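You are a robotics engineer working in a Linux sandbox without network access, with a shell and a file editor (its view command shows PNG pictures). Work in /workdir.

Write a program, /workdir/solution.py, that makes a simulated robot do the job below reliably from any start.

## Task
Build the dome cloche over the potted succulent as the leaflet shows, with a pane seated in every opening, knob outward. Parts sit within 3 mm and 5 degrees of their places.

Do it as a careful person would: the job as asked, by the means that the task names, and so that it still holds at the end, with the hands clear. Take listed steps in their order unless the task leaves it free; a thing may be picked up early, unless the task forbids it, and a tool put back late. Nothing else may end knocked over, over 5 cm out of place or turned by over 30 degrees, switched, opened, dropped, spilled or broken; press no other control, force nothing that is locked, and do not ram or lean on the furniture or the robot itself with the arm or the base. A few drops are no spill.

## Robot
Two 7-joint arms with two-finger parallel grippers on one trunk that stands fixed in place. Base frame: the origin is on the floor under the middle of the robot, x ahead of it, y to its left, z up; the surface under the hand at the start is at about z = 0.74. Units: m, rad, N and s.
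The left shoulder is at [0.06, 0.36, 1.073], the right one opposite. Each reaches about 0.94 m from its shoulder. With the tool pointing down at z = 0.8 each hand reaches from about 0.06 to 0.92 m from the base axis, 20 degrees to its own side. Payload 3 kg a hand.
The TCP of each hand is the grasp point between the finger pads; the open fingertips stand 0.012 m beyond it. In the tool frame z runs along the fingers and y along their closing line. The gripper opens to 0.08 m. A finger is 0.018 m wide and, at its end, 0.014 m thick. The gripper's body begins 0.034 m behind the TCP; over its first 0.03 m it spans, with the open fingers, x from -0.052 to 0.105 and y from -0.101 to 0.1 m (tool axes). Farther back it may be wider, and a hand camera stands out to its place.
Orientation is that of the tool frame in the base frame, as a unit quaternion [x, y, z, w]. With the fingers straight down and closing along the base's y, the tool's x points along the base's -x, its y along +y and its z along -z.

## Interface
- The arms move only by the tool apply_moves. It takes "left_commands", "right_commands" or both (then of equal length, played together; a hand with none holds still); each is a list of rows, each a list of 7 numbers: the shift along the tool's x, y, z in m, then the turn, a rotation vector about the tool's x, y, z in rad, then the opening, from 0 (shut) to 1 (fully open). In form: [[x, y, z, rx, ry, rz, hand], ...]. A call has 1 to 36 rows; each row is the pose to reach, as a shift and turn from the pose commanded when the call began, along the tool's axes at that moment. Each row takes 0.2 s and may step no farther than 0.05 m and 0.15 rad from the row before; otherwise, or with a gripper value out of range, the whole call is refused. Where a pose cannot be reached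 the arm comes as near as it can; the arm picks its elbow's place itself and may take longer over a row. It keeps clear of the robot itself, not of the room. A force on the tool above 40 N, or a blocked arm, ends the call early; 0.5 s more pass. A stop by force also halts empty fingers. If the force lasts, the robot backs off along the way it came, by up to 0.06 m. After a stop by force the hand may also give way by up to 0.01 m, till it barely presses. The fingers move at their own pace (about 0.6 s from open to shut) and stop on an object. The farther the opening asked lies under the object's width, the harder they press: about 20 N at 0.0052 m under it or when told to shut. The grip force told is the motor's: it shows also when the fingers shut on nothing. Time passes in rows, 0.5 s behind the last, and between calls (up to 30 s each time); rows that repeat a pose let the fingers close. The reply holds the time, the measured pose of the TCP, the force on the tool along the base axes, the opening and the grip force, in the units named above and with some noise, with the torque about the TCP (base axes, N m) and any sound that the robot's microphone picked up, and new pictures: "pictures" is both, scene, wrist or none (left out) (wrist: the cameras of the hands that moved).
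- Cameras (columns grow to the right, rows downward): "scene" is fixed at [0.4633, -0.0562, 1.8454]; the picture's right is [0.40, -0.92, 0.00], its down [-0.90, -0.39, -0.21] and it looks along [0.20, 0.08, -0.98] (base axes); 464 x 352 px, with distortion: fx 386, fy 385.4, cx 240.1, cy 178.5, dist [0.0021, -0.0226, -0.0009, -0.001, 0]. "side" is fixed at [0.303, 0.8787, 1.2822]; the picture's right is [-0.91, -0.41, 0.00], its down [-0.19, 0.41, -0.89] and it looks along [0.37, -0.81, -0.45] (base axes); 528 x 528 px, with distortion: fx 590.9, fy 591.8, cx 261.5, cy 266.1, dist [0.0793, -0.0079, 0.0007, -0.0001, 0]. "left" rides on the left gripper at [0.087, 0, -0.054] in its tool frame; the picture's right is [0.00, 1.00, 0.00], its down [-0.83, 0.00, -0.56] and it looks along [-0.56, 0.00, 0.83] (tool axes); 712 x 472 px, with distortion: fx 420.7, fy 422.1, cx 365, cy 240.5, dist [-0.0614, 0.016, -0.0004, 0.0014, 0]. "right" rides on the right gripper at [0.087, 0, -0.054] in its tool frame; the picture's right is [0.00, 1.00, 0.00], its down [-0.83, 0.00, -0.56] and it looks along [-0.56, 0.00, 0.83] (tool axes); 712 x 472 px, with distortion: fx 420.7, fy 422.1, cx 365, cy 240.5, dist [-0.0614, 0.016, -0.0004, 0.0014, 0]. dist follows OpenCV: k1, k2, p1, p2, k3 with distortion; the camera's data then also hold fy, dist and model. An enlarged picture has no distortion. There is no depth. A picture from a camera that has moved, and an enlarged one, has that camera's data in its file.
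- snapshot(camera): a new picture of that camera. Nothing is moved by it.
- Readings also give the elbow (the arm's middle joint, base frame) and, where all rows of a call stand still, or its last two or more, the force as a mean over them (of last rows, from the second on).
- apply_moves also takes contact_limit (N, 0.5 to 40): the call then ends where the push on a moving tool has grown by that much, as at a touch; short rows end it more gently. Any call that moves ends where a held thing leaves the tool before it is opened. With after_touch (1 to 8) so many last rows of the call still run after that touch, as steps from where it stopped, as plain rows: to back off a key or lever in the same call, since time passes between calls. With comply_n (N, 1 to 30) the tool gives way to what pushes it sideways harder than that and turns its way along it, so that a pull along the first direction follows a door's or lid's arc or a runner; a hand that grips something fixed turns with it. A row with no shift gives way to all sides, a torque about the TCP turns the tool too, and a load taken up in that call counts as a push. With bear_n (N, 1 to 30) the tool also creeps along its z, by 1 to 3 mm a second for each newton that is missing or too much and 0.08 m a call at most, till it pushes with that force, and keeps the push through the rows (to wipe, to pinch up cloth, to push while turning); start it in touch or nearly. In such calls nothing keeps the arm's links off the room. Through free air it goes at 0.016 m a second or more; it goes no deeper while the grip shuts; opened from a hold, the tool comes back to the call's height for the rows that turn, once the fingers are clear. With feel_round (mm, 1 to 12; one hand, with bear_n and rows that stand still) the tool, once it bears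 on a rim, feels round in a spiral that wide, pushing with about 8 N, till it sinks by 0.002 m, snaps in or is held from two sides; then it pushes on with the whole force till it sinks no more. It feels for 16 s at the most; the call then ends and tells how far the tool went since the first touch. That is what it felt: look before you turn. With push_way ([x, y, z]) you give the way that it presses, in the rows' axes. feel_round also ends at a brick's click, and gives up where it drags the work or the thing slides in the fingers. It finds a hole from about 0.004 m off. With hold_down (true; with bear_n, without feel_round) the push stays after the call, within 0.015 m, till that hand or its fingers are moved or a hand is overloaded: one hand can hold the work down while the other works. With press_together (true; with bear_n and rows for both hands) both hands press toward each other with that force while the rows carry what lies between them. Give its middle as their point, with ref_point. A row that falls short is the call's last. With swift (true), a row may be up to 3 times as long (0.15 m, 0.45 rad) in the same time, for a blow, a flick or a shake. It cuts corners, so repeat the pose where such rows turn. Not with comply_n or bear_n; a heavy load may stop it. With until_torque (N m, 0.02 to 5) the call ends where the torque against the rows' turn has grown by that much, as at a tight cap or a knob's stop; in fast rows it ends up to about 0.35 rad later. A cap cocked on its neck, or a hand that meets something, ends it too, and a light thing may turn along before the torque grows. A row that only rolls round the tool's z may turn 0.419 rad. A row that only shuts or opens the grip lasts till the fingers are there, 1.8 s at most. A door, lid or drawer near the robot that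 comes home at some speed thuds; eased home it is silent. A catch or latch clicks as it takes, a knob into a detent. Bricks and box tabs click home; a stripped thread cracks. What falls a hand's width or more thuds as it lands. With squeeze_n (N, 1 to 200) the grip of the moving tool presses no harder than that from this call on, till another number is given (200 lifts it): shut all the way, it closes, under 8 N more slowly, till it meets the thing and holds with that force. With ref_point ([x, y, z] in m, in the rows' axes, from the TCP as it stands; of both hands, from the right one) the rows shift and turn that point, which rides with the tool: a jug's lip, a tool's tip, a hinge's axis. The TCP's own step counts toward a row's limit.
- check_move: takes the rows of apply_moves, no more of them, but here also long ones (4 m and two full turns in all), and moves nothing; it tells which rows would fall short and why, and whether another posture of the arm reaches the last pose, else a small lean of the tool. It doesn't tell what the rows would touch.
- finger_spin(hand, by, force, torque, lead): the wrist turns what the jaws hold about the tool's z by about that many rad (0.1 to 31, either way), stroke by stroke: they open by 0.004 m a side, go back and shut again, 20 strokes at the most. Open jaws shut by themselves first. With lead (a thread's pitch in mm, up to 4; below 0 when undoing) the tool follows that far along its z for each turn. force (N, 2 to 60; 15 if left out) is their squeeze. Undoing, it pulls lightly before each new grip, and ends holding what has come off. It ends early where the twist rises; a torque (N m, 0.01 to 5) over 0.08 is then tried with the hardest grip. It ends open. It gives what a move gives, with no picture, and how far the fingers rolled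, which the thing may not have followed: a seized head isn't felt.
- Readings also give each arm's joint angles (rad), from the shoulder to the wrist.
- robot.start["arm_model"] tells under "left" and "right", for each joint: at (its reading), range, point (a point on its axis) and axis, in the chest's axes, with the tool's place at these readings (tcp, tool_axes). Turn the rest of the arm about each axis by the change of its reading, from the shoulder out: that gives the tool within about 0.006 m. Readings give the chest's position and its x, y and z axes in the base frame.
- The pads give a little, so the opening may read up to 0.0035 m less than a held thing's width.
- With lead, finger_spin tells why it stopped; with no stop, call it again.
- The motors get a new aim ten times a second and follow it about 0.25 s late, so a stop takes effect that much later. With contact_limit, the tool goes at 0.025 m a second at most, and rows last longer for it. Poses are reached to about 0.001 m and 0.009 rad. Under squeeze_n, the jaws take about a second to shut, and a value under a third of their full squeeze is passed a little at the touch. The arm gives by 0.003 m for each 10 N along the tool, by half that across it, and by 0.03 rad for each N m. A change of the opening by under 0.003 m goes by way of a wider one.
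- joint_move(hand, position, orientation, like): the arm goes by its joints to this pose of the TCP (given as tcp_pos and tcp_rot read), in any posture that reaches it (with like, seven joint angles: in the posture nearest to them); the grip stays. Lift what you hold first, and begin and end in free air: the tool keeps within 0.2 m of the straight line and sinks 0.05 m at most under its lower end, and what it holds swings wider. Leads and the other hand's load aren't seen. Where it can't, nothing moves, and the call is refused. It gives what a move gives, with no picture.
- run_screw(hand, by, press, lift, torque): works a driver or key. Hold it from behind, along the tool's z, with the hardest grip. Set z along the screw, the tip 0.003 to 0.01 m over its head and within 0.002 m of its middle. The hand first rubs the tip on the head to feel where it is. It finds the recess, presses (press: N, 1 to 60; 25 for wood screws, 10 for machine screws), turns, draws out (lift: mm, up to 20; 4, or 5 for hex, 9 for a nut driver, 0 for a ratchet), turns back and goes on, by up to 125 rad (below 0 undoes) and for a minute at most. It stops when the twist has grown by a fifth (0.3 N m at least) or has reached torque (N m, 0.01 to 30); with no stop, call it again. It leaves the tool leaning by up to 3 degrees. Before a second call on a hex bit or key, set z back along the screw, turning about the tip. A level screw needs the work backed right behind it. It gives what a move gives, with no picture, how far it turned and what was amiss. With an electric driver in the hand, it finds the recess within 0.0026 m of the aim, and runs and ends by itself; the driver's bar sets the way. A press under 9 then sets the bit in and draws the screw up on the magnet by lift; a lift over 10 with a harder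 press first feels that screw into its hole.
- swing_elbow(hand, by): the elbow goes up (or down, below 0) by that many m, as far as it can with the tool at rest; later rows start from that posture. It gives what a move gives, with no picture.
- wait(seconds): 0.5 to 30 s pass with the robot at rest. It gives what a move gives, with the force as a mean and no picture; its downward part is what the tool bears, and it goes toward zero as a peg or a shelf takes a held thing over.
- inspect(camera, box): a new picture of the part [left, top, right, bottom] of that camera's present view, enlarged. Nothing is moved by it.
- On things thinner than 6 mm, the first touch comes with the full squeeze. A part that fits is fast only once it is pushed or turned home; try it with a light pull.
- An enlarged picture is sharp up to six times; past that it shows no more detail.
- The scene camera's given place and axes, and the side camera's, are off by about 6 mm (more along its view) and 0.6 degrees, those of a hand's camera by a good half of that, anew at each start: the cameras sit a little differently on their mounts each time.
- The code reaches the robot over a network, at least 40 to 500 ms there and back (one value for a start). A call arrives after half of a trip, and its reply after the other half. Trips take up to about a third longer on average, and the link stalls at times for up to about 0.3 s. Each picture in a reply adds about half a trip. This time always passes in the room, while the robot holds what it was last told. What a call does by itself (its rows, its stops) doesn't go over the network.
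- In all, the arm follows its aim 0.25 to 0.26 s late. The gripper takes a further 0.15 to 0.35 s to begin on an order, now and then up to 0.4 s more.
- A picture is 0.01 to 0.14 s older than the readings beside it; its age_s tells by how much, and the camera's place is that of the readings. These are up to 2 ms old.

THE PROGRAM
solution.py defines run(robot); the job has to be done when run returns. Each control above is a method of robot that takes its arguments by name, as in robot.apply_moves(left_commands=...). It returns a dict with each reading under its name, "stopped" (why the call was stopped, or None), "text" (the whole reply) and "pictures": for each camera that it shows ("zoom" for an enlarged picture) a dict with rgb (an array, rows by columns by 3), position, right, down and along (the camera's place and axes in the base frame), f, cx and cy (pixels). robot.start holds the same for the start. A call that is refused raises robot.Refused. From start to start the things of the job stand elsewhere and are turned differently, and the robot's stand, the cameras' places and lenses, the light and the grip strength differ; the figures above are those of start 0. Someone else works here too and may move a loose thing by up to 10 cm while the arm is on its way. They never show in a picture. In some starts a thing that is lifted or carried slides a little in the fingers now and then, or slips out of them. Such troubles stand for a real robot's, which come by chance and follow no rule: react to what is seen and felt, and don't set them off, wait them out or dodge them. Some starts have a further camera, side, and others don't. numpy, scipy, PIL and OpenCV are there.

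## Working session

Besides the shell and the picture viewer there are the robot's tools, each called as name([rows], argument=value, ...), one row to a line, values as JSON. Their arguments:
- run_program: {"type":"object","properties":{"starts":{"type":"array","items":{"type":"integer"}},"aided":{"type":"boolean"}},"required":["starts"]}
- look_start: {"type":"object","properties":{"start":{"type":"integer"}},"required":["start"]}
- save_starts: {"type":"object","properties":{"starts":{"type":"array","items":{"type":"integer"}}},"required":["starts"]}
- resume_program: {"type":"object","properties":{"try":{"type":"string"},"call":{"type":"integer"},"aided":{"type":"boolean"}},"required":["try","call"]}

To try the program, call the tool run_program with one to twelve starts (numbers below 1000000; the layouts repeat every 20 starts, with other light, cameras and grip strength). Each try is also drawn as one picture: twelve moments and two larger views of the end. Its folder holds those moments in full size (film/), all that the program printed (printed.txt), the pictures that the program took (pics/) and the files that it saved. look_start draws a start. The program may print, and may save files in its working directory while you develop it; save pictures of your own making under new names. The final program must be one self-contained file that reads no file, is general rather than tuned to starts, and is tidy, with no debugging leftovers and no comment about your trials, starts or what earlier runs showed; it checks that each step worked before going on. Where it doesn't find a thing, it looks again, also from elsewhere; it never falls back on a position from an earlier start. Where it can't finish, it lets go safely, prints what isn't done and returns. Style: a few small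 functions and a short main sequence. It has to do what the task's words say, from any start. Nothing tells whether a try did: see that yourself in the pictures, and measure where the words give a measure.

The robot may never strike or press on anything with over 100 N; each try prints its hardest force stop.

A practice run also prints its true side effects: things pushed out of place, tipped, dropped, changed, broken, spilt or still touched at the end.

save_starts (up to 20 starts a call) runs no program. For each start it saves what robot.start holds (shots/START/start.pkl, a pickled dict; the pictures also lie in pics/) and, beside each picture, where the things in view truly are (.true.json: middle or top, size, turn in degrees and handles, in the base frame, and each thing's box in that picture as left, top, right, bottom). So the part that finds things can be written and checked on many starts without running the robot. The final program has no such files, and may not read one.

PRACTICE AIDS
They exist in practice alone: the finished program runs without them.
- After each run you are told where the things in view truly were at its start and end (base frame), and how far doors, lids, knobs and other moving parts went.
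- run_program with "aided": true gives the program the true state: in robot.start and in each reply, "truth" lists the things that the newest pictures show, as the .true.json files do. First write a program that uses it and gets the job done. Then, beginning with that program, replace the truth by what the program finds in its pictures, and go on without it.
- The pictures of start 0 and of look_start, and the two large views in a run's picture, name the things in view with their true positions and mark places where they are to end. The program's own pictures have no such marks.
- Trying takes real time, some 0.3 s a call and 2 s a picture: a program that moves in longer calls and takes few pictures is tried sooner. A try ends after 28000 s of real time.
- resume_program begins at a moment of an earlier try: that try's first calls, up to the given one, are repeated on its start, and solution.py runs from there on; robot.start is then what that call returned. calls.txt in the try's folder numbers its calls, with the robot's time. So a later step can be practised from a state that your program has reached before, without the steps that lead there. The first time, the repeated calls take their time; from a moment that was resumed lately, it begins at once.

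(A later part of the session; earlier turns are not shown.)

```bash
cd /workdir && cat p4_job.py
```

```text
# ---------------------------------------------------------------- the job

STATION = np.array([0.765, 0.125])       # where both arms work best on the deck
SERVE = 176 * DEG                        # the way an opening should face for the right hand
PARKED = {"left": tool(-45 * DEG, 0, (0.62, 0.42, 0.95)), "right": tool(150 * DEG, 0, (0.62, -0.24, 0.95))}
OUTLOOKS = {"left": [(0.75, 0.25, 0), (0.75, 0.42, -60), (0.75, 0.08, -90), (0.66, 0.25, -160)],
            "right": [(0.74, -0.18, 175), (0.7, 0.02, 150), (0.75, -0.33, 120), (0.64, 0.06, 190)]}


class Job:
    """What is known of the parts, and the steps of the leaflet."""

    def __init__(self, robot):
        self.robot, self.left, self.right = robot, Hand(robot, "left"), Hand(robot, "right")
        self.deck = self.frame = self.station = self.stand = self.spare = self.home = None
        self.glazed, self.troubled, self.twist = [], False, 15 * DEG

    # ------------------------------------------------------------ looking

    def dome(self):
        return self.frame.pose if self.frame and self.frame is not self.left.load else None

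    def look(self, hand, point, yaw, tilt, away):
        return hand.travel(hand.outlook(np.array(point), yaw * DEG, tilt * DEG, away), self.dome(), look=True)

    def outlooks(self, hand):
        """Views over the table from one place after another."""
        return (self.look(hand, (x, y, TABLE_Z), yaw, 25, 0.42) for x, y, yaw in OUTLOOKS[hand.name])

    def park(self, hand):
        if distance(hand.pose, PARKED[hand.name]) > 10 * MM:
            hand.travel(PARKED[hand.name], self.dome())

    def find(self, hand, shape, z):
        """The things of that shape that stand on about the level z."""
        least = 0.0 if shape is POT else 0.4
        for view in self.outlooks(hand):
            found = [thing for thing in spot(view, shape, z) if locate(view, thing, ROUGH, (-6, 0, 6), least)]
            if found:
                return [thing for thing in found if thing.score >= 0.8 * max(other.score for other in found)]
        raise Trouble(f"no {shape.name} is to be seen")

    def strays(self, shape, count):
        """Of so many loose things of that shape, those that don't plainly lie flat, made out from close by."""
        hand, z = self.right, TABLE_Z + BOARD
        for view in self.outlooks(hand):
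            flat = [thing for thing in spot(view, shape, z) if shape is not POT and locate(view, thing, ROUGH, least=0.9)]
            if len(flat) >= count:
                return
            known = [thing.outline() for thing in flat + [self.frame] if thing]
            for _, points in itertools.islice(patches(view.behind(*known), shape.colour, z + 20 * MM), 3):
                point = np.array([points.mean().real, points.mean().imag, z + 20 * MM])
                if point[0] > 0.55 and np.linalg.norm((point - hand.shoulder)[:2]) < 0.93:
                    views = [self.look(hand, point, yaw, tilt, 0.2).behind(*known) for yaw, tilt in ((185, 45), (110, 15))]
                    yield from filter(None, [make_out(views, shape, point)])

    def find_deck(self):
        deck = self.find(self.left, DECK, TABLE_Z)[0]
        deck.pose = level(deck.pose, TABLE_Z)
        if not locate(self.look(self.left, deck.pose[:3, 3], -40, 15, 0.25), deck):
            raise Trouble("the deck is not where it was")
        self.deck = deck

    def find_fallen(self):
        """Find the frame about where it was last held, though it may lie partly on the deck."""
        frame, last = self.frame, self.frame.pose
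        places = [resting(pose(shift) @ last, self.deck.pose) for shift in box(range(-45, 46, 18), range(-45, 46, 18), [0])]
        for yaw in (-40, -130):
            view = self.look(self.left, (*last[:2, 3], TABLE_Z + 0.05), yaw, 25, 0.32)
            frame.pose = resting(last, self.deck.pose)
            if locate(view, frame, ROUGH, range(-16, 17, 8), 0.25, places) and locate(view, frame, LOOSE, least=0.45):
                return
        frame.pose = self.find(self.left, FRAME, TABLE_Z)[0].pose

    def find_dome(self):
        """Find the deck with the frame on it anew."""
        frame, last = self.frame, self.frame.pose
        for view in self.outlooks(self.left):
            for place in [last] + [thing.pose for thing in spot(view, FRAME, TABLE_Z + RIM) + spot(view, DECK, TABLE_Z)]:
                frame.pose = yawed(yaw_of(last), (*place[:2, 3], TABLE_Z + RIM))
                if locate(view, frame, LYING, range(-30, 31, 6)):
                    return
            frame.pose = last
        raise Trouble("the frame is not to be seen on the deck")

    def calibrate(self, hand, shape, z):
        """Fit the camera's place on its mount to the things of that shape, as seen from four sides."""
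        things = self.find(hand, shape, z)
        for thing in things:
            thing.pose = level(thing.pose, z)
        middle = np.mean([thing.pose[:3, 3] for thing in things], 0) + [0, 0, 0.02]
        views = [self.look(hand, middle, yaw * hand.side, tilt, away)
                 for yaw, tilt, away in ((0, 10, 0.35), (-60, 25, 0.2), (-120, 5, 0.3), (-175, 30, 0.18))]
        fit(views, things, LYING, (12, 8, 4, 2, 1.2, 0.8), calibrate=True)
        if np.median([thing.score for thing in things]) < 0.8:
            raise Trouble(f"the views of the {shape.name} do not agree")
        hand.mount = between(views[0].given, views[0].pose)
        return things

    # ------------------------------------------------------------ handling

    def pick(self, hand, thing, hold, width, freedom):
        """Look closely at the thing and grip it; hold is the tool's pose in the thing's axes."""
        opening = min(1.5 * width + 12 * MM, WIDE)
        view = hand.travel(backed(thing.pose @ hold, 0.075), self.dome(), opening=opening, look=True)
        if not locate(view, thing, freedom):
            raise Trouble(f"the {thing.shape.name} is not where it was")
        z = LEVELS[np.abs(LEVELS - thing.pose[2, 3]).argmin()]
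        if tilt_of(thing.pose) < 4 * DEG and abs(thing.pose[2, 3] - z) < 3 * MM:
            thing.pose = level(thing.pose, z)
            fit([view], [thing], LYING, (1.5, 1, 0.8))
        hand.move(backed(thing.pose @ hold, 0.025), step=25 * MM)
        hand.press(thing.pose @ hold, 8, 5 * MM)
        if distance(hand.pose, thing.pose @ hold) > 5 * MM:
            raise Trouble(f"the fingers met something on the way to the {thing.shape.name}")
        hand.grip(thing, width)

    def set_right(self, thing, spare):
        """Carry a thing that lies askew or far off to the spare place, and turn it as far upright as
        the hand can; it tips the rest of the way. It is held by its collar, its knob or else its edges."""
        hand, shape, options = self.right, thing.shape, []
        if shape is POT:
            height, width, spins, leans = 28 * MM, POT_WIDTH, range(0, 360, 15), range(-130, 131, 10)
        elif tilt_of(thing.pose) < 90 * DEG:
            height, width, spins, leans = 18.5 * MM, KNOB_WIDTH, range(0, 360, 15), range(-15, 36, 5)
        else:
            height, width, leans = 1.5 * MM, PANE_WIDTH[shape.sides], range(-180, 180, 10)
            spins = range(90, 450, 60 if shape.sides == 6 else 36)
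        tips = box((-9, 9), (-1, 1), (12,)) * [1, (min(1.5 * width + 12 * MM, WIDE) / 2 + 14 * MM) / MM, 1]
        for spin, lean, twist in itertools.product(spins, leans, (0, -15, 15, -30, 30) if shape is POT else (0,)):
            hold, reached = tool(spin * DEG, lean * DEG, (0, 0, height)), np.clip(lean, -15, 60)
            start = thing.pose @ hold
            start[:3, :3] = yawed(twist * DEG)[:3, :3] @ start[:3, :3]
            slack = min(hand.slack(start), hand.slack(backed(start, 0.075))) if start[2, 2] < -0.5 else 0
            if slack > 0 and clearance(apply(start, BODY), self.dome()) > 0:
                room = apply(start, tips)[:, 2].min() - thing.outline()[:, 2].min()
                cost = abs(lean - reached) + abs(reached) / 3 + abs(twist) / 2 - 2000 * (min(room, 0.012) + min(slack, 0.01))
                options += [(cost, len(options), start, hold, reached)] if room > 2 * MM else []
        if not options:
            raise Trouble(f"the {shape.name} lies out of reach")
        _, _, start, hold, reached = min(options)
        self.pick(hand, thing, between(thing.pose, start), width, NEARLY)
        thing.pivot = hold
        place = tool(180 * DEG, reached * DEG, spare) @ np.linalg.inv(hold)
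        hand.origin = raised(spare[2] - apply(place, shape.corners)[:, 2].min()) @ place
        hand.put_down(hand.origin, self.dome())

    def measure(self, hand, view, base, place):
        """Find the load in the fingers and the base in the view; give the load's goal."""
        load = hand.load
        if not locate(view, load, SLID if load.shape is POT else HELD):
            raise Trouble(f"the {load.shape.name} is not seen in the fingers")
        load.pivot = between(load.pose, hand.pose)
        if load is self.frame:
            there = any(distance(pot.pose, base.pose @ place) < 10 * MM for pot in spot_pot(view, TABLE_Z + RIM))
        else:
            there = locate(view.behind(load.outline()), base, NEARLY)
        if not there:
            raise Trouble(f"the {base.shape.name} is not where it was")
        return nearest_turn(base.pose @ place, load.shape.sides, load.pose)

    def insert(self, hand, base, place, hover, free, tolerance):
        """Ease the load into its place, a pose in the base's axes, from the height free above it."""
        goal = nearest_turn(base.pose @ place, hand.load.shape.sides, hand.load.pose)
        for _ in range(3):
            view = hand.move(hand.holding(goal @ hover), step=20 * MM, look=True)
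            goal = self.measure(hand, view, base, place)
            hand.move(hand.holding(goal @ raised(free)), step=20 * MM)
            hand.press(hand.holding(goal @ raised(-1.5 * MM)), pictures="wrist")
            for first in (True, False):
                if hand.load.shape is not POT:
                    goal = self.measure(hand, hand.view(hand.reply), base, place)
                error = between(goal, hand.load.pose)
                if error[2, 3] < tolerance and tilt_of(error) < 3 * DEG:
                    return goal
                if not first or error[2, 3] > tolerance + 3.5 * MM:
                    break
                hand.bear(-goal[:3, 2])
            hand.move(hand.holding(goal @ raised(free)), step=5 * MM)
        raise Trouble(f"the {hand.load.shape.name} does not go in")

    def draw_deck(self):
        """Draw the empty deck to its station, with the shut fingers in its hole."""
        hand, deck = self.left, self.deck
        holds = [tool(-20 * DEG, lean * DEG, (0, 0, RIM + 16 * MM)) for lean in (0, -8, -16)]
        hold = next((hold for hold in holds if hand.slack(pose(deck.pose[:3, 3]) @ hold) > 0), holds[-1])
        above = backed(pose(deck.pose[:3, 3]) @ hold, 0.075)
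        if not locate(hand.travel(above, None, opening=0, look=True), deck):
            raise Trouble("the deck is not where it was")
        inside, way = pose(deck.pose[:3, 3]) @ hold, np.r_[self.station - deck.pose[:2, 3], 0]
        hand.move(raised(15 * MM) @ inside, step=20 * MM)
        hand.press(inside)
        if distance(hand.pose, inside) > 2.5 * MM:
            raise Trouble("the fingers missed the deck's hole")
        hand.move(pose(way + 9 * MM * unit(way)) @ inside, pose(way) @ inside, step=6 * MM)
        hand.move(pose(way) @ raised(0.075) @ inside)
        self.find_deck()
        self.park(hand)

    def strut_hold(self, goal, twist=0.0):
        """How to pinch a strut of the top opening so that the left hand can take the frame to the goal."""
        hand, options = self.left, []
        for k, half in itertools.product(range(5), (-1, 1)):
            hold = FACES[TOP][1] @ yawed(k * FIFTH) @ tool(half * 90 * DEG, 0, (29.5 * MM, 0, -8 * MM))
            start, end = self.frame.pose @ hold, goal @ hold @ yawed(-twist)
            (first, strain), (last, more) = hand.wrist_yaw(start), hand.wrist_yaw(end)
            slack = min(hand.slack(start), hand.slack(end), hand.slack(backed(start, 0.075)))
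            if 5 + k not in self.glazed and slack > 0 and abs(last - first) < np.pi:
                options.append((max(strain, more) - 20 * min(slack, 0.05), len(options), hold))
        if not options:
            raise Trouble("no strut of the frame is within reach")
        return min(options)[2]

    def turn_deck(self, yaw):
        """Turn the deck by a strut and ease it toward its station; a plain pull would tip the frame off.
        The strut twists in the fingers and parts them, and the hand turns that much farther."""
        hand, frame = self.left, self.frame
        for _ in range(4):
            turn = wrap(yaw - yaw_of(frame.pose))
            if abs(turn) < 7 * DEG:
                return self.park(hand)
            frame.pose = level(frame.pose, TABLE_Z + RIM)
            hold = self.strut_hold(frame.pose @ yawed(turn), np.sign(turn) * 32 * DEG)
            self.pick(hand, frame, hold, STRUT_WIDTH, LYING)
            way = np.r_[self.station - frame.pose[:2, 3], 0]
            way *= min(1, 9 * MM * abs(turn) / np.linalg.norm(way))
            arc = [pose(share * way) @ frame.pose @ yawed(share * turn)
                   for share in np.linspace(0, 1, int(abs(turn) / 0.08) + 4)]
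            hold, pinch, twist = frame.pivot, hand.opening, min(self.twist, abs(turn))
            hand.unload()
            for part in [arc[:len(arc) // 2], arc[len(arc) // 2:]] + 4 * [arc[-1:]]:
                hand.move(*[T @ hold @ yawed(-np.sign(turn) * twist) for T in part])
                frame.pose, self.twist = part[-1], np.clip((hand.opening - pinch) / (18 * MM), 0, 35 * DEG)
                if frame.pose is arc[-1] and self.twist < twist + 3 * DEG:
                    break
                twist = self.twist
            if not locate(hand.release(), frame, LYING, range(-18, 19, 6)):
                raise Trouble("the frame is not where it was turned to")
        raise Trouble("the deck does not turn as it should")

    def choose_pane(self, index, panes):
        """One of the panes, turned to suit; the hold on its knob; and its seat, turned to suit. None if none will do."""
        hand, sides, options = self.right, FACES[index][0], []
        period = 2 * np.pi / sides
        for twist, lean, m in itertools.product((0, -12, 12, -24, 24), (0, 8, 15, 22), range(5 if index == TOP else 1)):
            hold = tool(twist * DEG, lean * DEG, (0, 0, (17 + 0.06 * lean) * MM))
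            end = self.frame.pose @ seat(index) @ yawed(m * period) @ hold
            for pane, k in itertools.product(panes, range(sides)):
                start = pane.pose @ yawed(k * period) @ hold
                slack = min(hand.slack(start), hand.slack(end), hand.slack(raised(0.04) @ end))
                gap = min(clearance(apply(start, BODY), None), clearance(apply(end, BODY), None)) if slack > 0 else 0
                if gap > 4 * MM and clearance(apply(start, BODY), self.dome()) > 4 * MM:
                    swing = abs(hand.wrist_yaw(start)[0] - hand.wrist_yaw(end)[0])
                    cost = lean + abs(twist) / 2 + 8 * swing + 30 * start[0, 3] - 600 * (min(slack, 0.02) + min(gap, 0.02))
                    cost -= 100 * (distance(start, pose(self.spare)) < 0.06)
                    options.append((cost, len(options), pane, k * period, hold, m * period))
        if options:
            _, _, pane, turn, hold, spin = min(options)
            pane.pose = pane.pose @ yawed(turn)
            return pane, hold, seat(index) @ yawed(spin)

    def supply(self, index):
        """Choose a loose pane for the opening. One that lies askew or far off is first laid on the spare place."""
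        shape = PANE[FACES[index][0]]
        due = sum(sides == shape.sides for k, (sides, _) in enumerate(FACES) if k not in self.glazed)
        for _ in range(4):
            stray = next((pane for pane in self.strays(shape, due) if tilt_of(pane.pose) > 6 * DEG), None) if self.troubled else None
            if not stray:
                panes = self.find(self.right, shape, TABLE_Z + BOARD)
                choice = self.choose_pane(index, panes)
                if choice:
                    return choice
                stray = min(panes, key=lambda pane: distance(pane.pose, pose(self.spare)))
            self.set_right(stray, self.spare)
        raise Trouble(f"no {shape.name} can be taken to its opening")

    def pane_in(self, index):
        """Look into the opening: the pane that lies in it, as a list of one or none."""
        hand, place = self.right, self.frame.pose @ seat(index)
        stands = [backed(place @ yawed(m * FIFTH) @ tool(0, 15 * DEG), 0.09) for m in range(5 if index == TOP else 1)]
        view = hand.travel(max(stands, key=hand.slack), self.dome(), opening=WIDE / 2, look=True)
        if not locate(view, self.frame, LYING):
            raise Trouble("the frame is not where it was")
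        pane = Thing(PANE[FACES[index][0]], self.frame.pose @ seat(index))
        return [pane] if locate(view, pane, LOOSE, (0, -15, 15, 30)) else []

    def seated(self, pane, index):
        goal = nearest_turn(self.frame.pose @ seat(index), pane.shape.sides, pane.pose)
        return distance(pane.pose, goal) < 2.2 * MM and np.linalg.norm(turn_of(between(goal, pane.pose))) < 4 * DEG

    # ------------------------------------------------------------ the steps

    def survey(self):
        self.deck = self.calibrate(self.left, DECK, TABLE_Z)[0]
        self.park(self.left)
        way = STATION - self.deck.pose[:2, 3]
        self.station = STATION - way * np.clip(1 - 0.036 / np.linalg.norm(way), 0, 0.3)
        panes = self.calibrate(self.right, PANE[5], TABLE_Z + BOARD)
        self.spare = (0.76, min(pane.pose[1, 3] for pane in panes) - 0.135, TABLE_Z)

    def upright_pot(self):
        """The pot, set on its foot on the gravel if it had fallen."""
        for _ in range(4):
            pot = next(self.strays(POT, 1), None)
            if not pot:
                raise Trouble("the pot is not to be seen")
            if tilt_of(pot.pose) < 7 * DEG:
                return pot
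            self.set_right(pot, self.deck.pose[:3, 3] + (-0.035, -0.05, GRAVEL))
        raise Trouble("the pot does not stand up")

    def place_pot(self):
        hand, place = self.right, raised(RIM)
        pot = self.upright_pot() if self.troubled else self.find(hand, POT, TABLE_Z + BOARD)[0]
        if distance(pot.pose, self.deck.pose @ place) < 4 * MM:
            return self.park(hand)
        holds = [tool(yaw * DEG, lean * DEG, (0, 0, 31 * MM)) for lean in range(30, 51, 5) for yaw in (195, 180)]
        if hand.slack(pose((self.deck.pose @ place)[:3, 3]) @ holds[4]) < 5 * MM:
            self.park(hand)
            self.draw_deck()
        ends = [pose(pot.pose[:3, 3]), pose((self.deck.pose @ place)[:3, 3])]
        holds = [hold for hold in holds if min(hand.slack(end @ hold) for end in ends) > 3 * MM]
        if not holds:
            raise Trouble("the pot or the deck is out of reach")
        pot.pose = ends[0]
        self.pick(hand, pot, holds[0], POT_WIDTH, ROUGH)
        hand.move(raised(TABLE_Z + 0.036 - pot.pose[2, 3]) @ hand.pose, step=15 * MM)
        goal = self.insert(hand, self.deck, place, pose((0, -0.055, 0.022)), 15 * MM, 4 * MM)
        hand.unload()
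        pot.pose = goal
        if not locate(hand.release(), pot) or distance(pot.pose, goal) > 3 * MM:
            raise Trouble("the pot does not stand in the hole")
        self.park(hand)

    def start_over(self):
        """Take the frame back to its stand if it lies on the deck, and see that the pot is still in."""
        hand, frame = self.left, self.frame
        self.find_fallen()
        if distance(frame.pose, self.deck.pose) < 0.24:
            stand = nearest_turn(level(self.stand, TABLE_Z), 5, frame.pose)
            self.pick(hand, frame, self.strut_hold(stand), STRUT_WIDTH, LOOSE)
            hand.origin = stand
            hand.put_down(stand, None)
            self.find_deck()
        self.park(hand)
        self.place_pot()

    def place_frame(self):
        hand, place = self.left, raised(RIM)
        if self.frame:
            self.start_over()
        frame = self.frame = self.find(hand, FRAME, TABLE_Z)[0]
        self.stand = frame.pose
        goal = nearest_turn(self.deck.pose @ place, 5, frame.pose)
        self.pick(hand, frame, self.strut_hold(goal), STRUT_WIDTH, ROUGH)
        over = hand.holding(raised(0.07) @ goal)
        hand.move(raised(over[2, 3] - hand.pose[2, 3]) @ hand.pose, over, step=20 * MM)
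        goal = self.insert(hand, self.deck, place, raised(0.035), 14 * MM, 2.5 * MM)
        if not locate(hand.release(), frame, LOOSE) or distance(frame.pose, goal) > 3 * MM or tilt_of(frame.pose) > DEG:
            raise Trouble("the frame does not sit on the deck")
        frame.pose = level(frame.pose, TABLE_Z + RIM)
        self.home = yaw_of(frame.pose)

    def glaze(self, index, yaw):
        hand, frame = self.right, self.frame
        if index != TOP:
            self.turn_deck(yaw)
        lodged = self.pane_in(index) if self.troubled else []
        if not (lodged and self.seated(lodged[0], index)):
            pane, hold, place = self.choose_pane(index, lodged) or self.supply(index)
            self.pick(hand, pane, hold, KNOB_WIDTH, LOOSE)
            hand.move(hand.holding(pane.pose @ raised(0.027)), step=15 * MM)
            if pane in lodged:
                hand.origin = level(pose(self.spare) @ yawed(yaw_of(pane.pose)), TABLE_Z)
            else:
                beside = level(frame.pose @ place, pane.pose[2, 3])
                beside[:2, 3] = frame.pose[:2, 3] + (-0.13, -0.2)
                hand.travel(hand.holding(beside), self.dome(), step=30 * MM)
                hand.travel(hand.holding(frame.pose @ place @ raised(0.04)), self.dome(), step=30 * MM)
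            self.insert(hand, frame, place, raised(0.025), 10 * MM, 1.2 * MM)
            if not locate(hand.release(), pane, LOOSE) or not self.seated(pane, index):
                raise Trouble(f"the {pane.shape.name} is not seated")
        self.glazed.append(index)
        frame.shape = frame_shape(self.glazed)
        self.park(hand)

    def openings(self):
        """The openings in the leaflet's order, each with the frame's yaw that serves it to the right hand.
        The deck goes round for the lower ring and back for the upper, to end about as it was found."""
        first = int(np.round((SERVE - self.home) / FIFTH))
        last = int(np.round((SERVE - self.home) / FIFTH - 0.5))
        lower = [(k % 5, SERVE - k * FIFTH) for k in range(first, first - 5, -1)]
        upper = [(5 + k % 5, SERVE - (k + 0.5) * FIFTH) for k in range(last - 4, last + 1)]
        upper[-1] = upper[-1][0], upper[-1][1] + np.clip(wrap(self.home - upper[-1][1]), -22 * DEG, 22 * DEG)
        return lower + upper + [(TOP, upper[-1][1])]

    # ------------------------------------------------------------ trouble

    def clear_hands(self):
        """Put back whatever is held, and park both hands."""
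        for hand in (self.right, self.left):
            if hand.load:
                hand.put_down(hand.origin, self.dome())
            if hand.pose[2, 3] < 0.92:
                hand.release()
            self.park(hand)

    def attempt(self, step, *arguments):
        """Do a step. After trouble, clear the hands, look for the deck again and repeat the step."""
        for _ in range(6):
            try:
                if self.troubled:
                    self.clear_hands()
                    if self.deck:
                        self.find_deck() if self.home is None else self.find_dome()
                        self.park(self.left)
                step(*arguments)
                self.troubled = False
                return
            except (Trouble, self.robot.Refused) as trouble:
                self.troubled = True
                print(f"Trouble: {trouble}")
        raise Trouble(step.__name__.replace("_", " "))


def run(robot):
    job = Job(robot)
    try:
        job.attempt(job.survey)
        job.attempt(job.place_pot)
        job.attempt(job.place_frame)
        for index, yaw in job.openings():
            job.attempt(job.glaze, index, yaw)
        print("The cloche is built.")
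    except Trouble as step:
        print(f"Not done: {step}; {len(FACES) - len(job.glazed)} openings have no pane.")
        job.clear_hands()
```

View /workdir/start0/pics/000_scene.png

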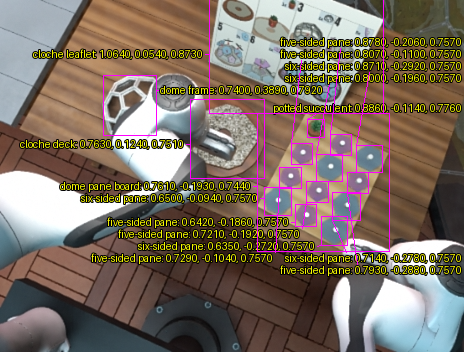

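run_program(starts=[6,7,8,9,10,11], aided=true)

```text
start 6: the program ran to its end; ended at 86 s after 33 calls; force stops 0; side effects: cloche plant is still touched; picture: runs/014_start6/film.png
truly, at the start (base frame, m): cloche deck middle [0.806, 0.095, 0.751], turned -92.0 degrees; dome frame middle [0.766, 0.399, 0.792], turned -83.0 degrees; potted succulent middle [0.878, -0.096, 0.776], turned 91.0 degrees; five-sided pane middle [0.722, -0.191, 0.757], turned 91.0 degrees; six-sided pane middle [0.641, -0.102, 0.757], turned 128.0 degrees; six-sided pane middle [0.645, -0.28, 0.757], turned 115.0 degrees; six-sided pane middle [0.801, -0.187, 0.757], turned 124.0 degrees; six-sided pane middle [0.882, -0.274, 0.757], turned 121.0 degrees; six-sided pane middle [0.724, -0.278, 0.757], turned 128.0 degrees; five-sided pane middle [0.643, -0.193, 0.757], turned 85.0 degrees; five-sided pane middle [0.721, -0.102, 0.757], turned 94.0 degrees; five-sided pane middle [0.799, -0.101, 0.757], turned 91.0 degrees; five-sided pane middle [0.804, -0.279, 0.757], turned 98.0 degrees; five-sided pane middle [0.88, -0.188, 0.757], turned 85.0 degrees; dome pane board middle [0.762, -0.188, 0.744], turned -89.0 degrees
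truly, at the end (base frame, m): cloche deck middle [0.806, 0.095, 0.751], turned -92.0 degrees; dome frame middle [0.766, 0.399, 0.792], turned -83.0 degrees; potted succulent middle [0.872, -0.099, 0.817], turned 92.0 degrees; five-sided pane middle [0.722, -0.191, 0.757], turned 91.0 degrees; six-sided pane middle [0.641, -0.102, 0.757], turned 128.0 degrees; six-sided pane middle [0.645, -0.28, 0.757], turned 115.0 degrees; six-sided pane middle [0.801, -0.187, 0.757], turned 124.0 degrees; six-sided pane middle [0.882, -0.274, 0.757], turned 121.0 degrees; six-sided pane middle [0.724, -0.278, 0.757], turned 128.0 degrees; five-sided pane middle [0.643, -0.193, 0.757], turned 85.0 degrees; five-sided pane middle [0.721, -0.102, 0.757], turned 94.0 degrees; five-sided pane middle [0.799, -0.101, 0.757], turned 91.0 degrees; five-sided pane middle [0.804, -0.279, 0.757], turned 98.0 degrees; five-sided pane middle [0.88, -0.188, 0.757], turned 85.0 degrees; dome pane board middle [0.762, -0.188, 0.744], turned -89.0 degrees; cloche leaflet middle [1.063, 0.094, 0.873], turned -91.0 degrees
Trouble: the right arm fell short
Trouble: the right arm fell short
Trouble: the right arm fell short
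Trouble: the right arm fell short
Trouble: the right arm fell short
Trouble: the right arm fell short
Not done place pot

start 7: the program ran to its end; ended at 79 s after 28 calls; force stops 0; side effects: cloche plant is still touched; picture: runs/014_start7/film.png
truly, at the start (base frame, m): cloche deck middle [0.809, 0.144, 0.751], turned -89.0 degrees; dome frame middle [0.753, 0.403, 0.792], turned -86.0 degrees; potted succulent middle [0.856, -0.075, 0.776], turned 95.0 degrees; five-sided pane middle [0.707, -0.18, 0.757], turned 95.0 degrees; six-sided pane middle [0.62, -0.095, 0.757], turned 132.0 degrees; six-sided pane middle [0.635, -0.272, 0.757], turned 119.0 degrees; six-sided pane middle [0.785, -0.17, 0.757], turned 128.0 degrees; six-sided pane middle [0.871, -0.252, 0.757], turned 125.0 degrees; six-sided pane middle [0.714, -0.266, 0.757], turned 132.0 degrees; five-sided pane middle [0.628, -0.186, 0.757], turned 89.0 degrees; five-sided pane middle [0.699, -0.091, 0.757], turned 98.0 degrees; five-sided pane middle [0.778, -0.084, 0.757], turned 95.0 degrees; five-sided pane middle [0.793, -0.262, 0.757], turned 102.0 degrees; five-sided pane middle [0.864, -0.166, 0.757], turned 89.0 degrees; dome pane board middle [0.746, -0.174, 0.744], turned -85.0 degrees
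truly, at the end (base frame, m): cloche deck middle [0.777, 0.13, 0.751], turned -89.0 degrees; dome frame middle [0.753, 0.403, 0.792], turned -86.0 degrees; potted succulent middle [0.791, 0.06, 0.791], turned 92.0 degrees; five-sided pane middle [0.707, -0.18, 0.757], turned 95.0 degrees; six-sided pane middle [0.62, -0.095, 0.757], turned 132.0 degrees; six-sided pane middle [0.635, -0.272, 0.757], turned 119.0 degrees; six-sided pane middle [0.785, -0.17, 0.757], turned 128.0 degrees; six-sided pane middle [0.871, -0.252, 0.757], turned 125.0 degrees; six-sided pane middle [0.714, -0.266, 0.757], turned 132.0 degrees; five-sided pane middle [0.628, -0.186, 0.757], turned 89.0 degrees; five-sided pane middle [0.699, -0.091, 0.757], turned 98.0 degrees; five-sided pane middle [0.778, -0.084, 0.757], turned 95.0 degrees; five-sided pane middle [0.793, -0.262, 0.757], turned 102.0 degrees; five-sided pane middle [0.864, -0.166, 0.757], turned 89.0 degrees; dome pane board middle [0.746, -0.174, 0.744], turned -85.0 degrees; cloche leaflet middle [1.081, 0.076, 0.873], turned -79.0 degrees
Traceback (most recent call last):
  File "solution.py", line 1242, in run
    job.attempt(job.survey); job.attempt(job.place_pot); print('NOTE pot in')
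                             ~~~~~~~~~~~^^^^^^^^^^^^^^^
  File "solution.py", line 1142, in attempt
    step(*arguments)
    ~~~~^^^^^^^^^^^^
  File "solution.py", line 1053, in place_pot
    goal = self.insert(hand, self.deck, place, pose((0, -0.055, 0.022)), 15 * MM, 4 * MM)
  File "solution.py", line 891, in insert
    view = hand.move(hand.holding(goal @ hover), step=20 * MM, look=True)
  File "solution.py", line 650, in move
    return self.view(self.reply) if look else None
           ~~~~~~~~~^^^^^^^^^^^^
  File "solution.py", line 710, in view
    picture = reply["pictures"][self.name]
              ~~~~~~~~~~~~~~~~~^^^^^^^^^^^
KeyError: 'right'

start 8: the program ran to its end; ended at 61 s after 19 calls; force stops 0; side effects: cloche plant is still touched; picture: runs/014_start8/film.png
truly, at the start (base frame, m): cloche deck middle [0.778, 0.097, 0.751], turned -95.0 degrees; dome frame middle [0.761, 0.387, 0.792], turned -71.0 degrees; potted succulent middle [0.874, -0.106, 0.776], turned 90.0 degrees; five-sided pane middle [0.716, -0.197, 0.757], turned 90.0 degrees; six-sided pane middle [0.637, -0.106, 0.757], turned 127.0 degrees; six-sided pane middle [0.637, -0.284, 0.757], turned 114.0 degrees; six-sided pane middle [0.795, -0.195, 0.757], turned 123.0 degrees; six-sided pane middle [0.874, -0.284, 0.757], turned 120.0 degrees; six-sided pane middle [0.716, -0.284, 0.757], turned 127.0 degrees; five-sided pane middle [0.636, -0.197, 0.757], turned 84.0 degrees; five-sided pane middle [0.716, -0.108, 0.757], turned 93.0 degrees; five-sided pane middle [0.795, -0.108, 0.757], turned 90.0 degrees; five-sided pane middle [0.795, -0.286, 0.757], turned 97.0 degrees; five-sided pane middle [0.873, -0.197, 0.757], turned 84.0 degrees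; dome pane board middle [0.755, -0.195, 0.744], turned -90.0 degrees
truly, at the end (base frame, m): cloche deck middle [0.778, 0.097, 0.751], turned -95.0 degrees; dome frame middle [0.761, 0.387, 0.792], turned -71.0 degrees; potted succulent middle [0.776, 0.044, 0.791], turned 89.0 degrees; five-sided pane middle [0.716, -0.197, 0.757], turned 90.0 degrees; six-sided pane middle [0.637, -0.106, 0.757], turned 127.0 degrees; six-sided pane middle [0.637, -0.284, 0.757], turned 114.0 degrees; six-sided pane middle [0.795, -0.195, 0.757], turned 123.0 degrees; six-sided pane middle [0.874, -0.284, 0.757], turned 120.0 degrees; six-sided pane middle [0.716, -0.284, 0.757], turned 127.0 degrees; five-sided pane middle [0.636, -0.197, 0.757], turned 84.0 degrees; five-sided pane middle [0.716, -0.108, 0.757], turned 93.0 degrees; five-sided pane middle [0.795, -0.108, 0.757], turned 90.0 degrees; five-sided pane middle [0.795, -0.286, 0.757], turned 97.0 degrees; five-sided pane middle [0.873, -0.197, 0.757], turned 84.0 degrees; dome pane board middle [0.755, -0.195, 0.744], turned -90.0 degrees; cloche leaflet middle [1.075, 0.119, 0.873], turned -91.0 degrees
Traceback (most recent call last):
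  File "solution.py", line 1242, in run
    job.attempt(job.survey); job.attempt(job.place_pot); print('NOTE pot in')
                             ~~~~~~~~~~~^^^^^^^^^^^^^^^
  File "solution.py", line 1142, in attempt
    step(*arguments)
    ~~~~^^^^^^^^^^^^
  File "solution.py", line 1053, in place_pot
    goal = self.insert(hand, self.deck, place, pose((0, -0.055, 0.022)), 15 * MM, 4 * MM)
  File "solution.py", line 891, in insert
    view = hand.move(hand.holding(goal @ hover), step=20 * MM, look=True)
  File "solution.py", line 650, in move
    return self.view(self.reply) if look else None
           ~~~~~~~~~^^^^^^^^^^^^
  File "solution.py", line 710, in view
    picture = reply["pictures"][self.name]
              ~~~~~~~~~~~~~~~~~^^^^^^^^^^^
KeyError: 'right'

start 9: the program ran to its end; ended at 171 s after 61 calls; force stops 0; side effects: none; picture: runs/014_start9/film.png
truly, at the start (base frame, m): cloche deck middle [0.741, 0.142, 0.751], turned -90.0 degrees; dome frame middle [0.769, 0.4, 0.792], turned -92.0 degrees; potted succulent middle [0.883, -0.116, 0.776], turned 82.0 degrees; five-sided pane middle [0.714, -0.185, 0.757], turned 82.0 degrees; six-sided pane middle [0.649, -0.083, 0.757], turned 119.0 degrees; six-sided pane middle [0.624, -0.259, 0.757], turned 106.0 degrees; six-sided pane middle [0.793, -0.193, 0.757], turned 115.0 degrees; six-sided pane middle [0.859, -0.292, 0.757], turned 112.0 degrees; six-sided pane middle [0.702, -0.27, 0.757], turned 119.0 degrees; five-sided pane middle [0.636, -0.174, 0.757], turned 76.0 degrees; five-sided pane middle [0.727, -0.097, 0.757], turned 85.0 degrees; five-sided pane middle [0.805, -0.107, 0.757], turned 82.0 degrees; five-sided pane middle [0.78, -0.284, 0.757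], turned 89.0 degrees; five-sided pane middle [0.87, -0.207, 0.757], turned 76.0 degrees; dome pane board middle [0.754, -0.188, 0.744], turned -98.0 degrees
truly, at the end (base frame, m): cloche deck middle [0.741, 0.142, 0.751], turned -90.0 degrees; dome frame middle [0.769, 0.4, 0.792], turned -92.0 degrees; potted succulent middle [0.923, 0.018, 0.764], turned 15.0 degrees; five-sided pane middle [0.714, -0.185, 0.757], turned 82.0 degrees; six-sided pane middle [0.649, -0.083, 0.757], turned 119.0 degrees; six-sided pane middle [0.624, -0.259, 0.757], turned 106.0 degrees; six-sided pane middle [0.793, -0.193, 0.757], turned 115.0 degrees; six-sided pane middle [0.859, -0.292, 0.757], turned 112.0 degrees; six-sided pane middle [0.702, -0.27, 0.757], turned 119.0 degrees; five-sided pane middle [0.636, -0.174, 0.757], turned 76.0 degrees; five-sided pane middle [0.727, -0.097, 0.757], turned 85.0 degrees; five-sided pane middle [0.805, -0.107, 0.757], turned 82.0 degrees; five-sided pane middle [0.78, -0.284, 0.757], turned 89.0 degrees; five-sided pane middle [0.87, -0.207, 0.757], turned 76.0 degrees; dome pane board middle [0.754, -0.188, 0.744], turned -98.0 degrees
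Trouble: the pot slipped out of the fingers
Trouble: the pot is not to be seen
Trouble: the pot is not to be seen
Trouble: the pot is not to be seen
Trouble: the pot is not to be seen
Trouble: the pot is not to be seen
Not done place pot

start 10: the program ran to its end; ended at 155 s after 59 calls; force stops 0; side effects: none; picture: runs/014_start10/film.png
truly, at the start (base frame, m): cloche deck middle [0.769, 0.108, 0.751], turned -102.0 degrees; dome frame middle [0.771, 0.387, 0.792], turned -95.0 degrees; potted succulent middle [0.874, -0.106, 0.776], turned 90.0 degrees; five-sided pane middle [0.716, -0.197, 0.757], turned 90.0 degrees; six-sided pane middle [0.637, -0.106, 0.757], turned 127.0 degrees; six-sided pane middle [0.637, -0.284, 0.757], turned 114.0 degrees; six-sided pane middle [0.795, -0.195, 0.757], turned 123.0 degrees; six-sided pane middle [0.874, -0.284, 0.757], turned 120.0 degrees; six-sided pane middle [0.716, -0.284, 0.757], turned 127.0 degrees; five-sided pane middle [0.636, -0.197, 0.757], turned 84.0 degrees; five-sided pane middle [0.716, -0.108, 0.757], turned 93.0 degrees; five-sided pane middle [0.795, -0.108, 0.757], turned 90.0 degrees; five-sided pane middle [0.795, -0.286, 0.757], turned 97.0 degrees; five-sided pane middle [0.873, -0.197, 0.757], turned 84.0 degrees; dome pane board middle [0.755, -0.195, 0.744], turned -90.0 degrees
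truly, at the end (base frame, m): cloche deck middle [0.769, 0.109, 0.751], turned -102.0 degrees; dome frame middle [0.771, 0.387, 0.792], turned -95.0 degrees; potted succulent middle [0.841, -0.006, 0.772], turned 51.0 degrees; five-sided pane middle [0.716, -0.197, 0.757], turned 90.0 degrees; six-sided pane middle [0.637, -0.106, 0.757], turned 127.0 degrees; six-sided pane middle [0.637, -0.284, 0.757], turned 114.0 degrees; six-sided pane middle [0.795, -0.195, 0.757], turned 123.0 degrees; six-sided pane middle [0.874, -0.284, 0.757], turned 120.0 degrees; six-sided pane middle [0.716, -0.284, 0.757], turned 127.0 degrees; five-sided pane middle [0.636, -0.197, 0.757], turned 84.0 degrees; five-sided pane middle [0.716, -0.108, 0.757], turned 93.0 degrees; five-sided pane middle [0.795, -0.108, 0.757], turned 90.0 degrees; five-sided pane middle [0.795, -0.286, 0.757], turned 97.0 degrees; five-sided pane middle [0.873, -0.197, 0.757], turned 84.0 degrees; dome pane board middle [0.755, -0.195, 0.744], turned -90.0 degrees; cloche leaflet middle [1.071, 0.083, 0.873], turned -87.0 degrees
Trouble: the pot slipped out of the fingers
Trouble: the right hand cannot get a view of [0.8 0.  0.8]
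Trouble: the right hand cannot get a view of [0.8 0.  0.8]
Trouble: the right hand cannot get a view of [0.8 0.  0.8]
Trouble: the right hand cannot get a view of [0.8 0.  0.8]
Trouble: the right hand cannot get a view of [0.8 0.  0.8]
Not done place pot

start 11: the program ran to its end; ended at 170 s after 61 calls; force stops 0; side effects: none; picture: runs/014_start11/film.png
truly, at the start (base frame, m): cloche deck middle [0.753, 0.116, 0.751], turned -76.0 degrees; dome frame middle [0.731, 0.391, 0.792], turned -87.0 degrees; potted succulent middle [0.874, -0.106, 0.776], turned 90.0 degrees; five-sided pane middle [0.716, -0.197, 0.757], turned 90.0 degrees; six-sided pane middle [0.637, -0.106, 0.757], turned 127.0 degrees; six-sided pane middle [0.637, -0.284, 0.757], turned 114.0 degrees; six-sided pane middle [0.795, -0.195, 0.757], turned 123.0 degrees; six-sided pane middle [0.874, -0.284, 0.757], turned 120.0 degrees; six-sided pane middle [0.716, -0.284, 0.757], turned 127.0 degrees; five-sided pane middle [0.636, -0.197, 0.757], turned 84.0 degrees; five-sided pane middle [0.716, -0.108, 0.757], turned 93.0 degrees; five-sided pane middle [0.795, -0.108, 0.757], turned 90.0 degrees; five-sided pane middle [0.795, -0.286, 0.757], turned 97.0 degrees; five-sided pane middle [0.873, -0.197, 0.757], turned 84.0 degrees; dome pane board middle [0.755, -0.195, 0.744], turned -90.0 degrees; cloche leaflet middle [1.062, 0.064, 0.873], turned -82.0 degrees
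truly, at the end (base frame, m): cloche deck middle [0.753, 0.116, 0.751], turned -76.0 degrees; dome frame middle [0.731, 0.391, 0.792], turned -87.0 degrees; potted succulent middle [0.899, 0.078, 0.764], turned 144.0 degrees; five-sided pane middle [0.716, -0.197, 0.757], turned 90.0 degrees; six-sided pane middle [0.637, -0.106, 0.757], turned 127.0 degrees; six-sided pane middle [0.637, -0.284, 0.757], turned 114.0 degrees; six-sided pane middle [0.795, -0.195, 0.757], turned 123.0 degrees; six-sided pane middle [0.874, -0.284, 0.757], turned 120.0 degrees; six-sided pane middle [0.716, -0.284, 0.757], turned 127.0 degrees; five-sided pane middle [0.636, -0.197, 0.757], turned 84.0 degrees; five-sided pane middle [0.716, -0.108, 0.757], turned 93.0 degrees; five-sided pane middle [0.795, -0.108, 0.757], turned 90.0 degrees; five-sided pane middle [0.795, -0.286, 0.757], turned 97.0 degrees; five-sided pane middle [0.873, -0.197, 0.757], turned 84.0 degrees; dome pane board middle [0.755, -0.195, 0.744], turned -90.0 degrees
Trouble: the pot slipped out of the fingers
Trouble: the pot is not to be seen
Trouble: the pot is not to be seen
Trouble: the pot is not to be seen
Trouble: the pot is not to be seen
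Trouble: the pot is not to be seen
Not done place pot
```

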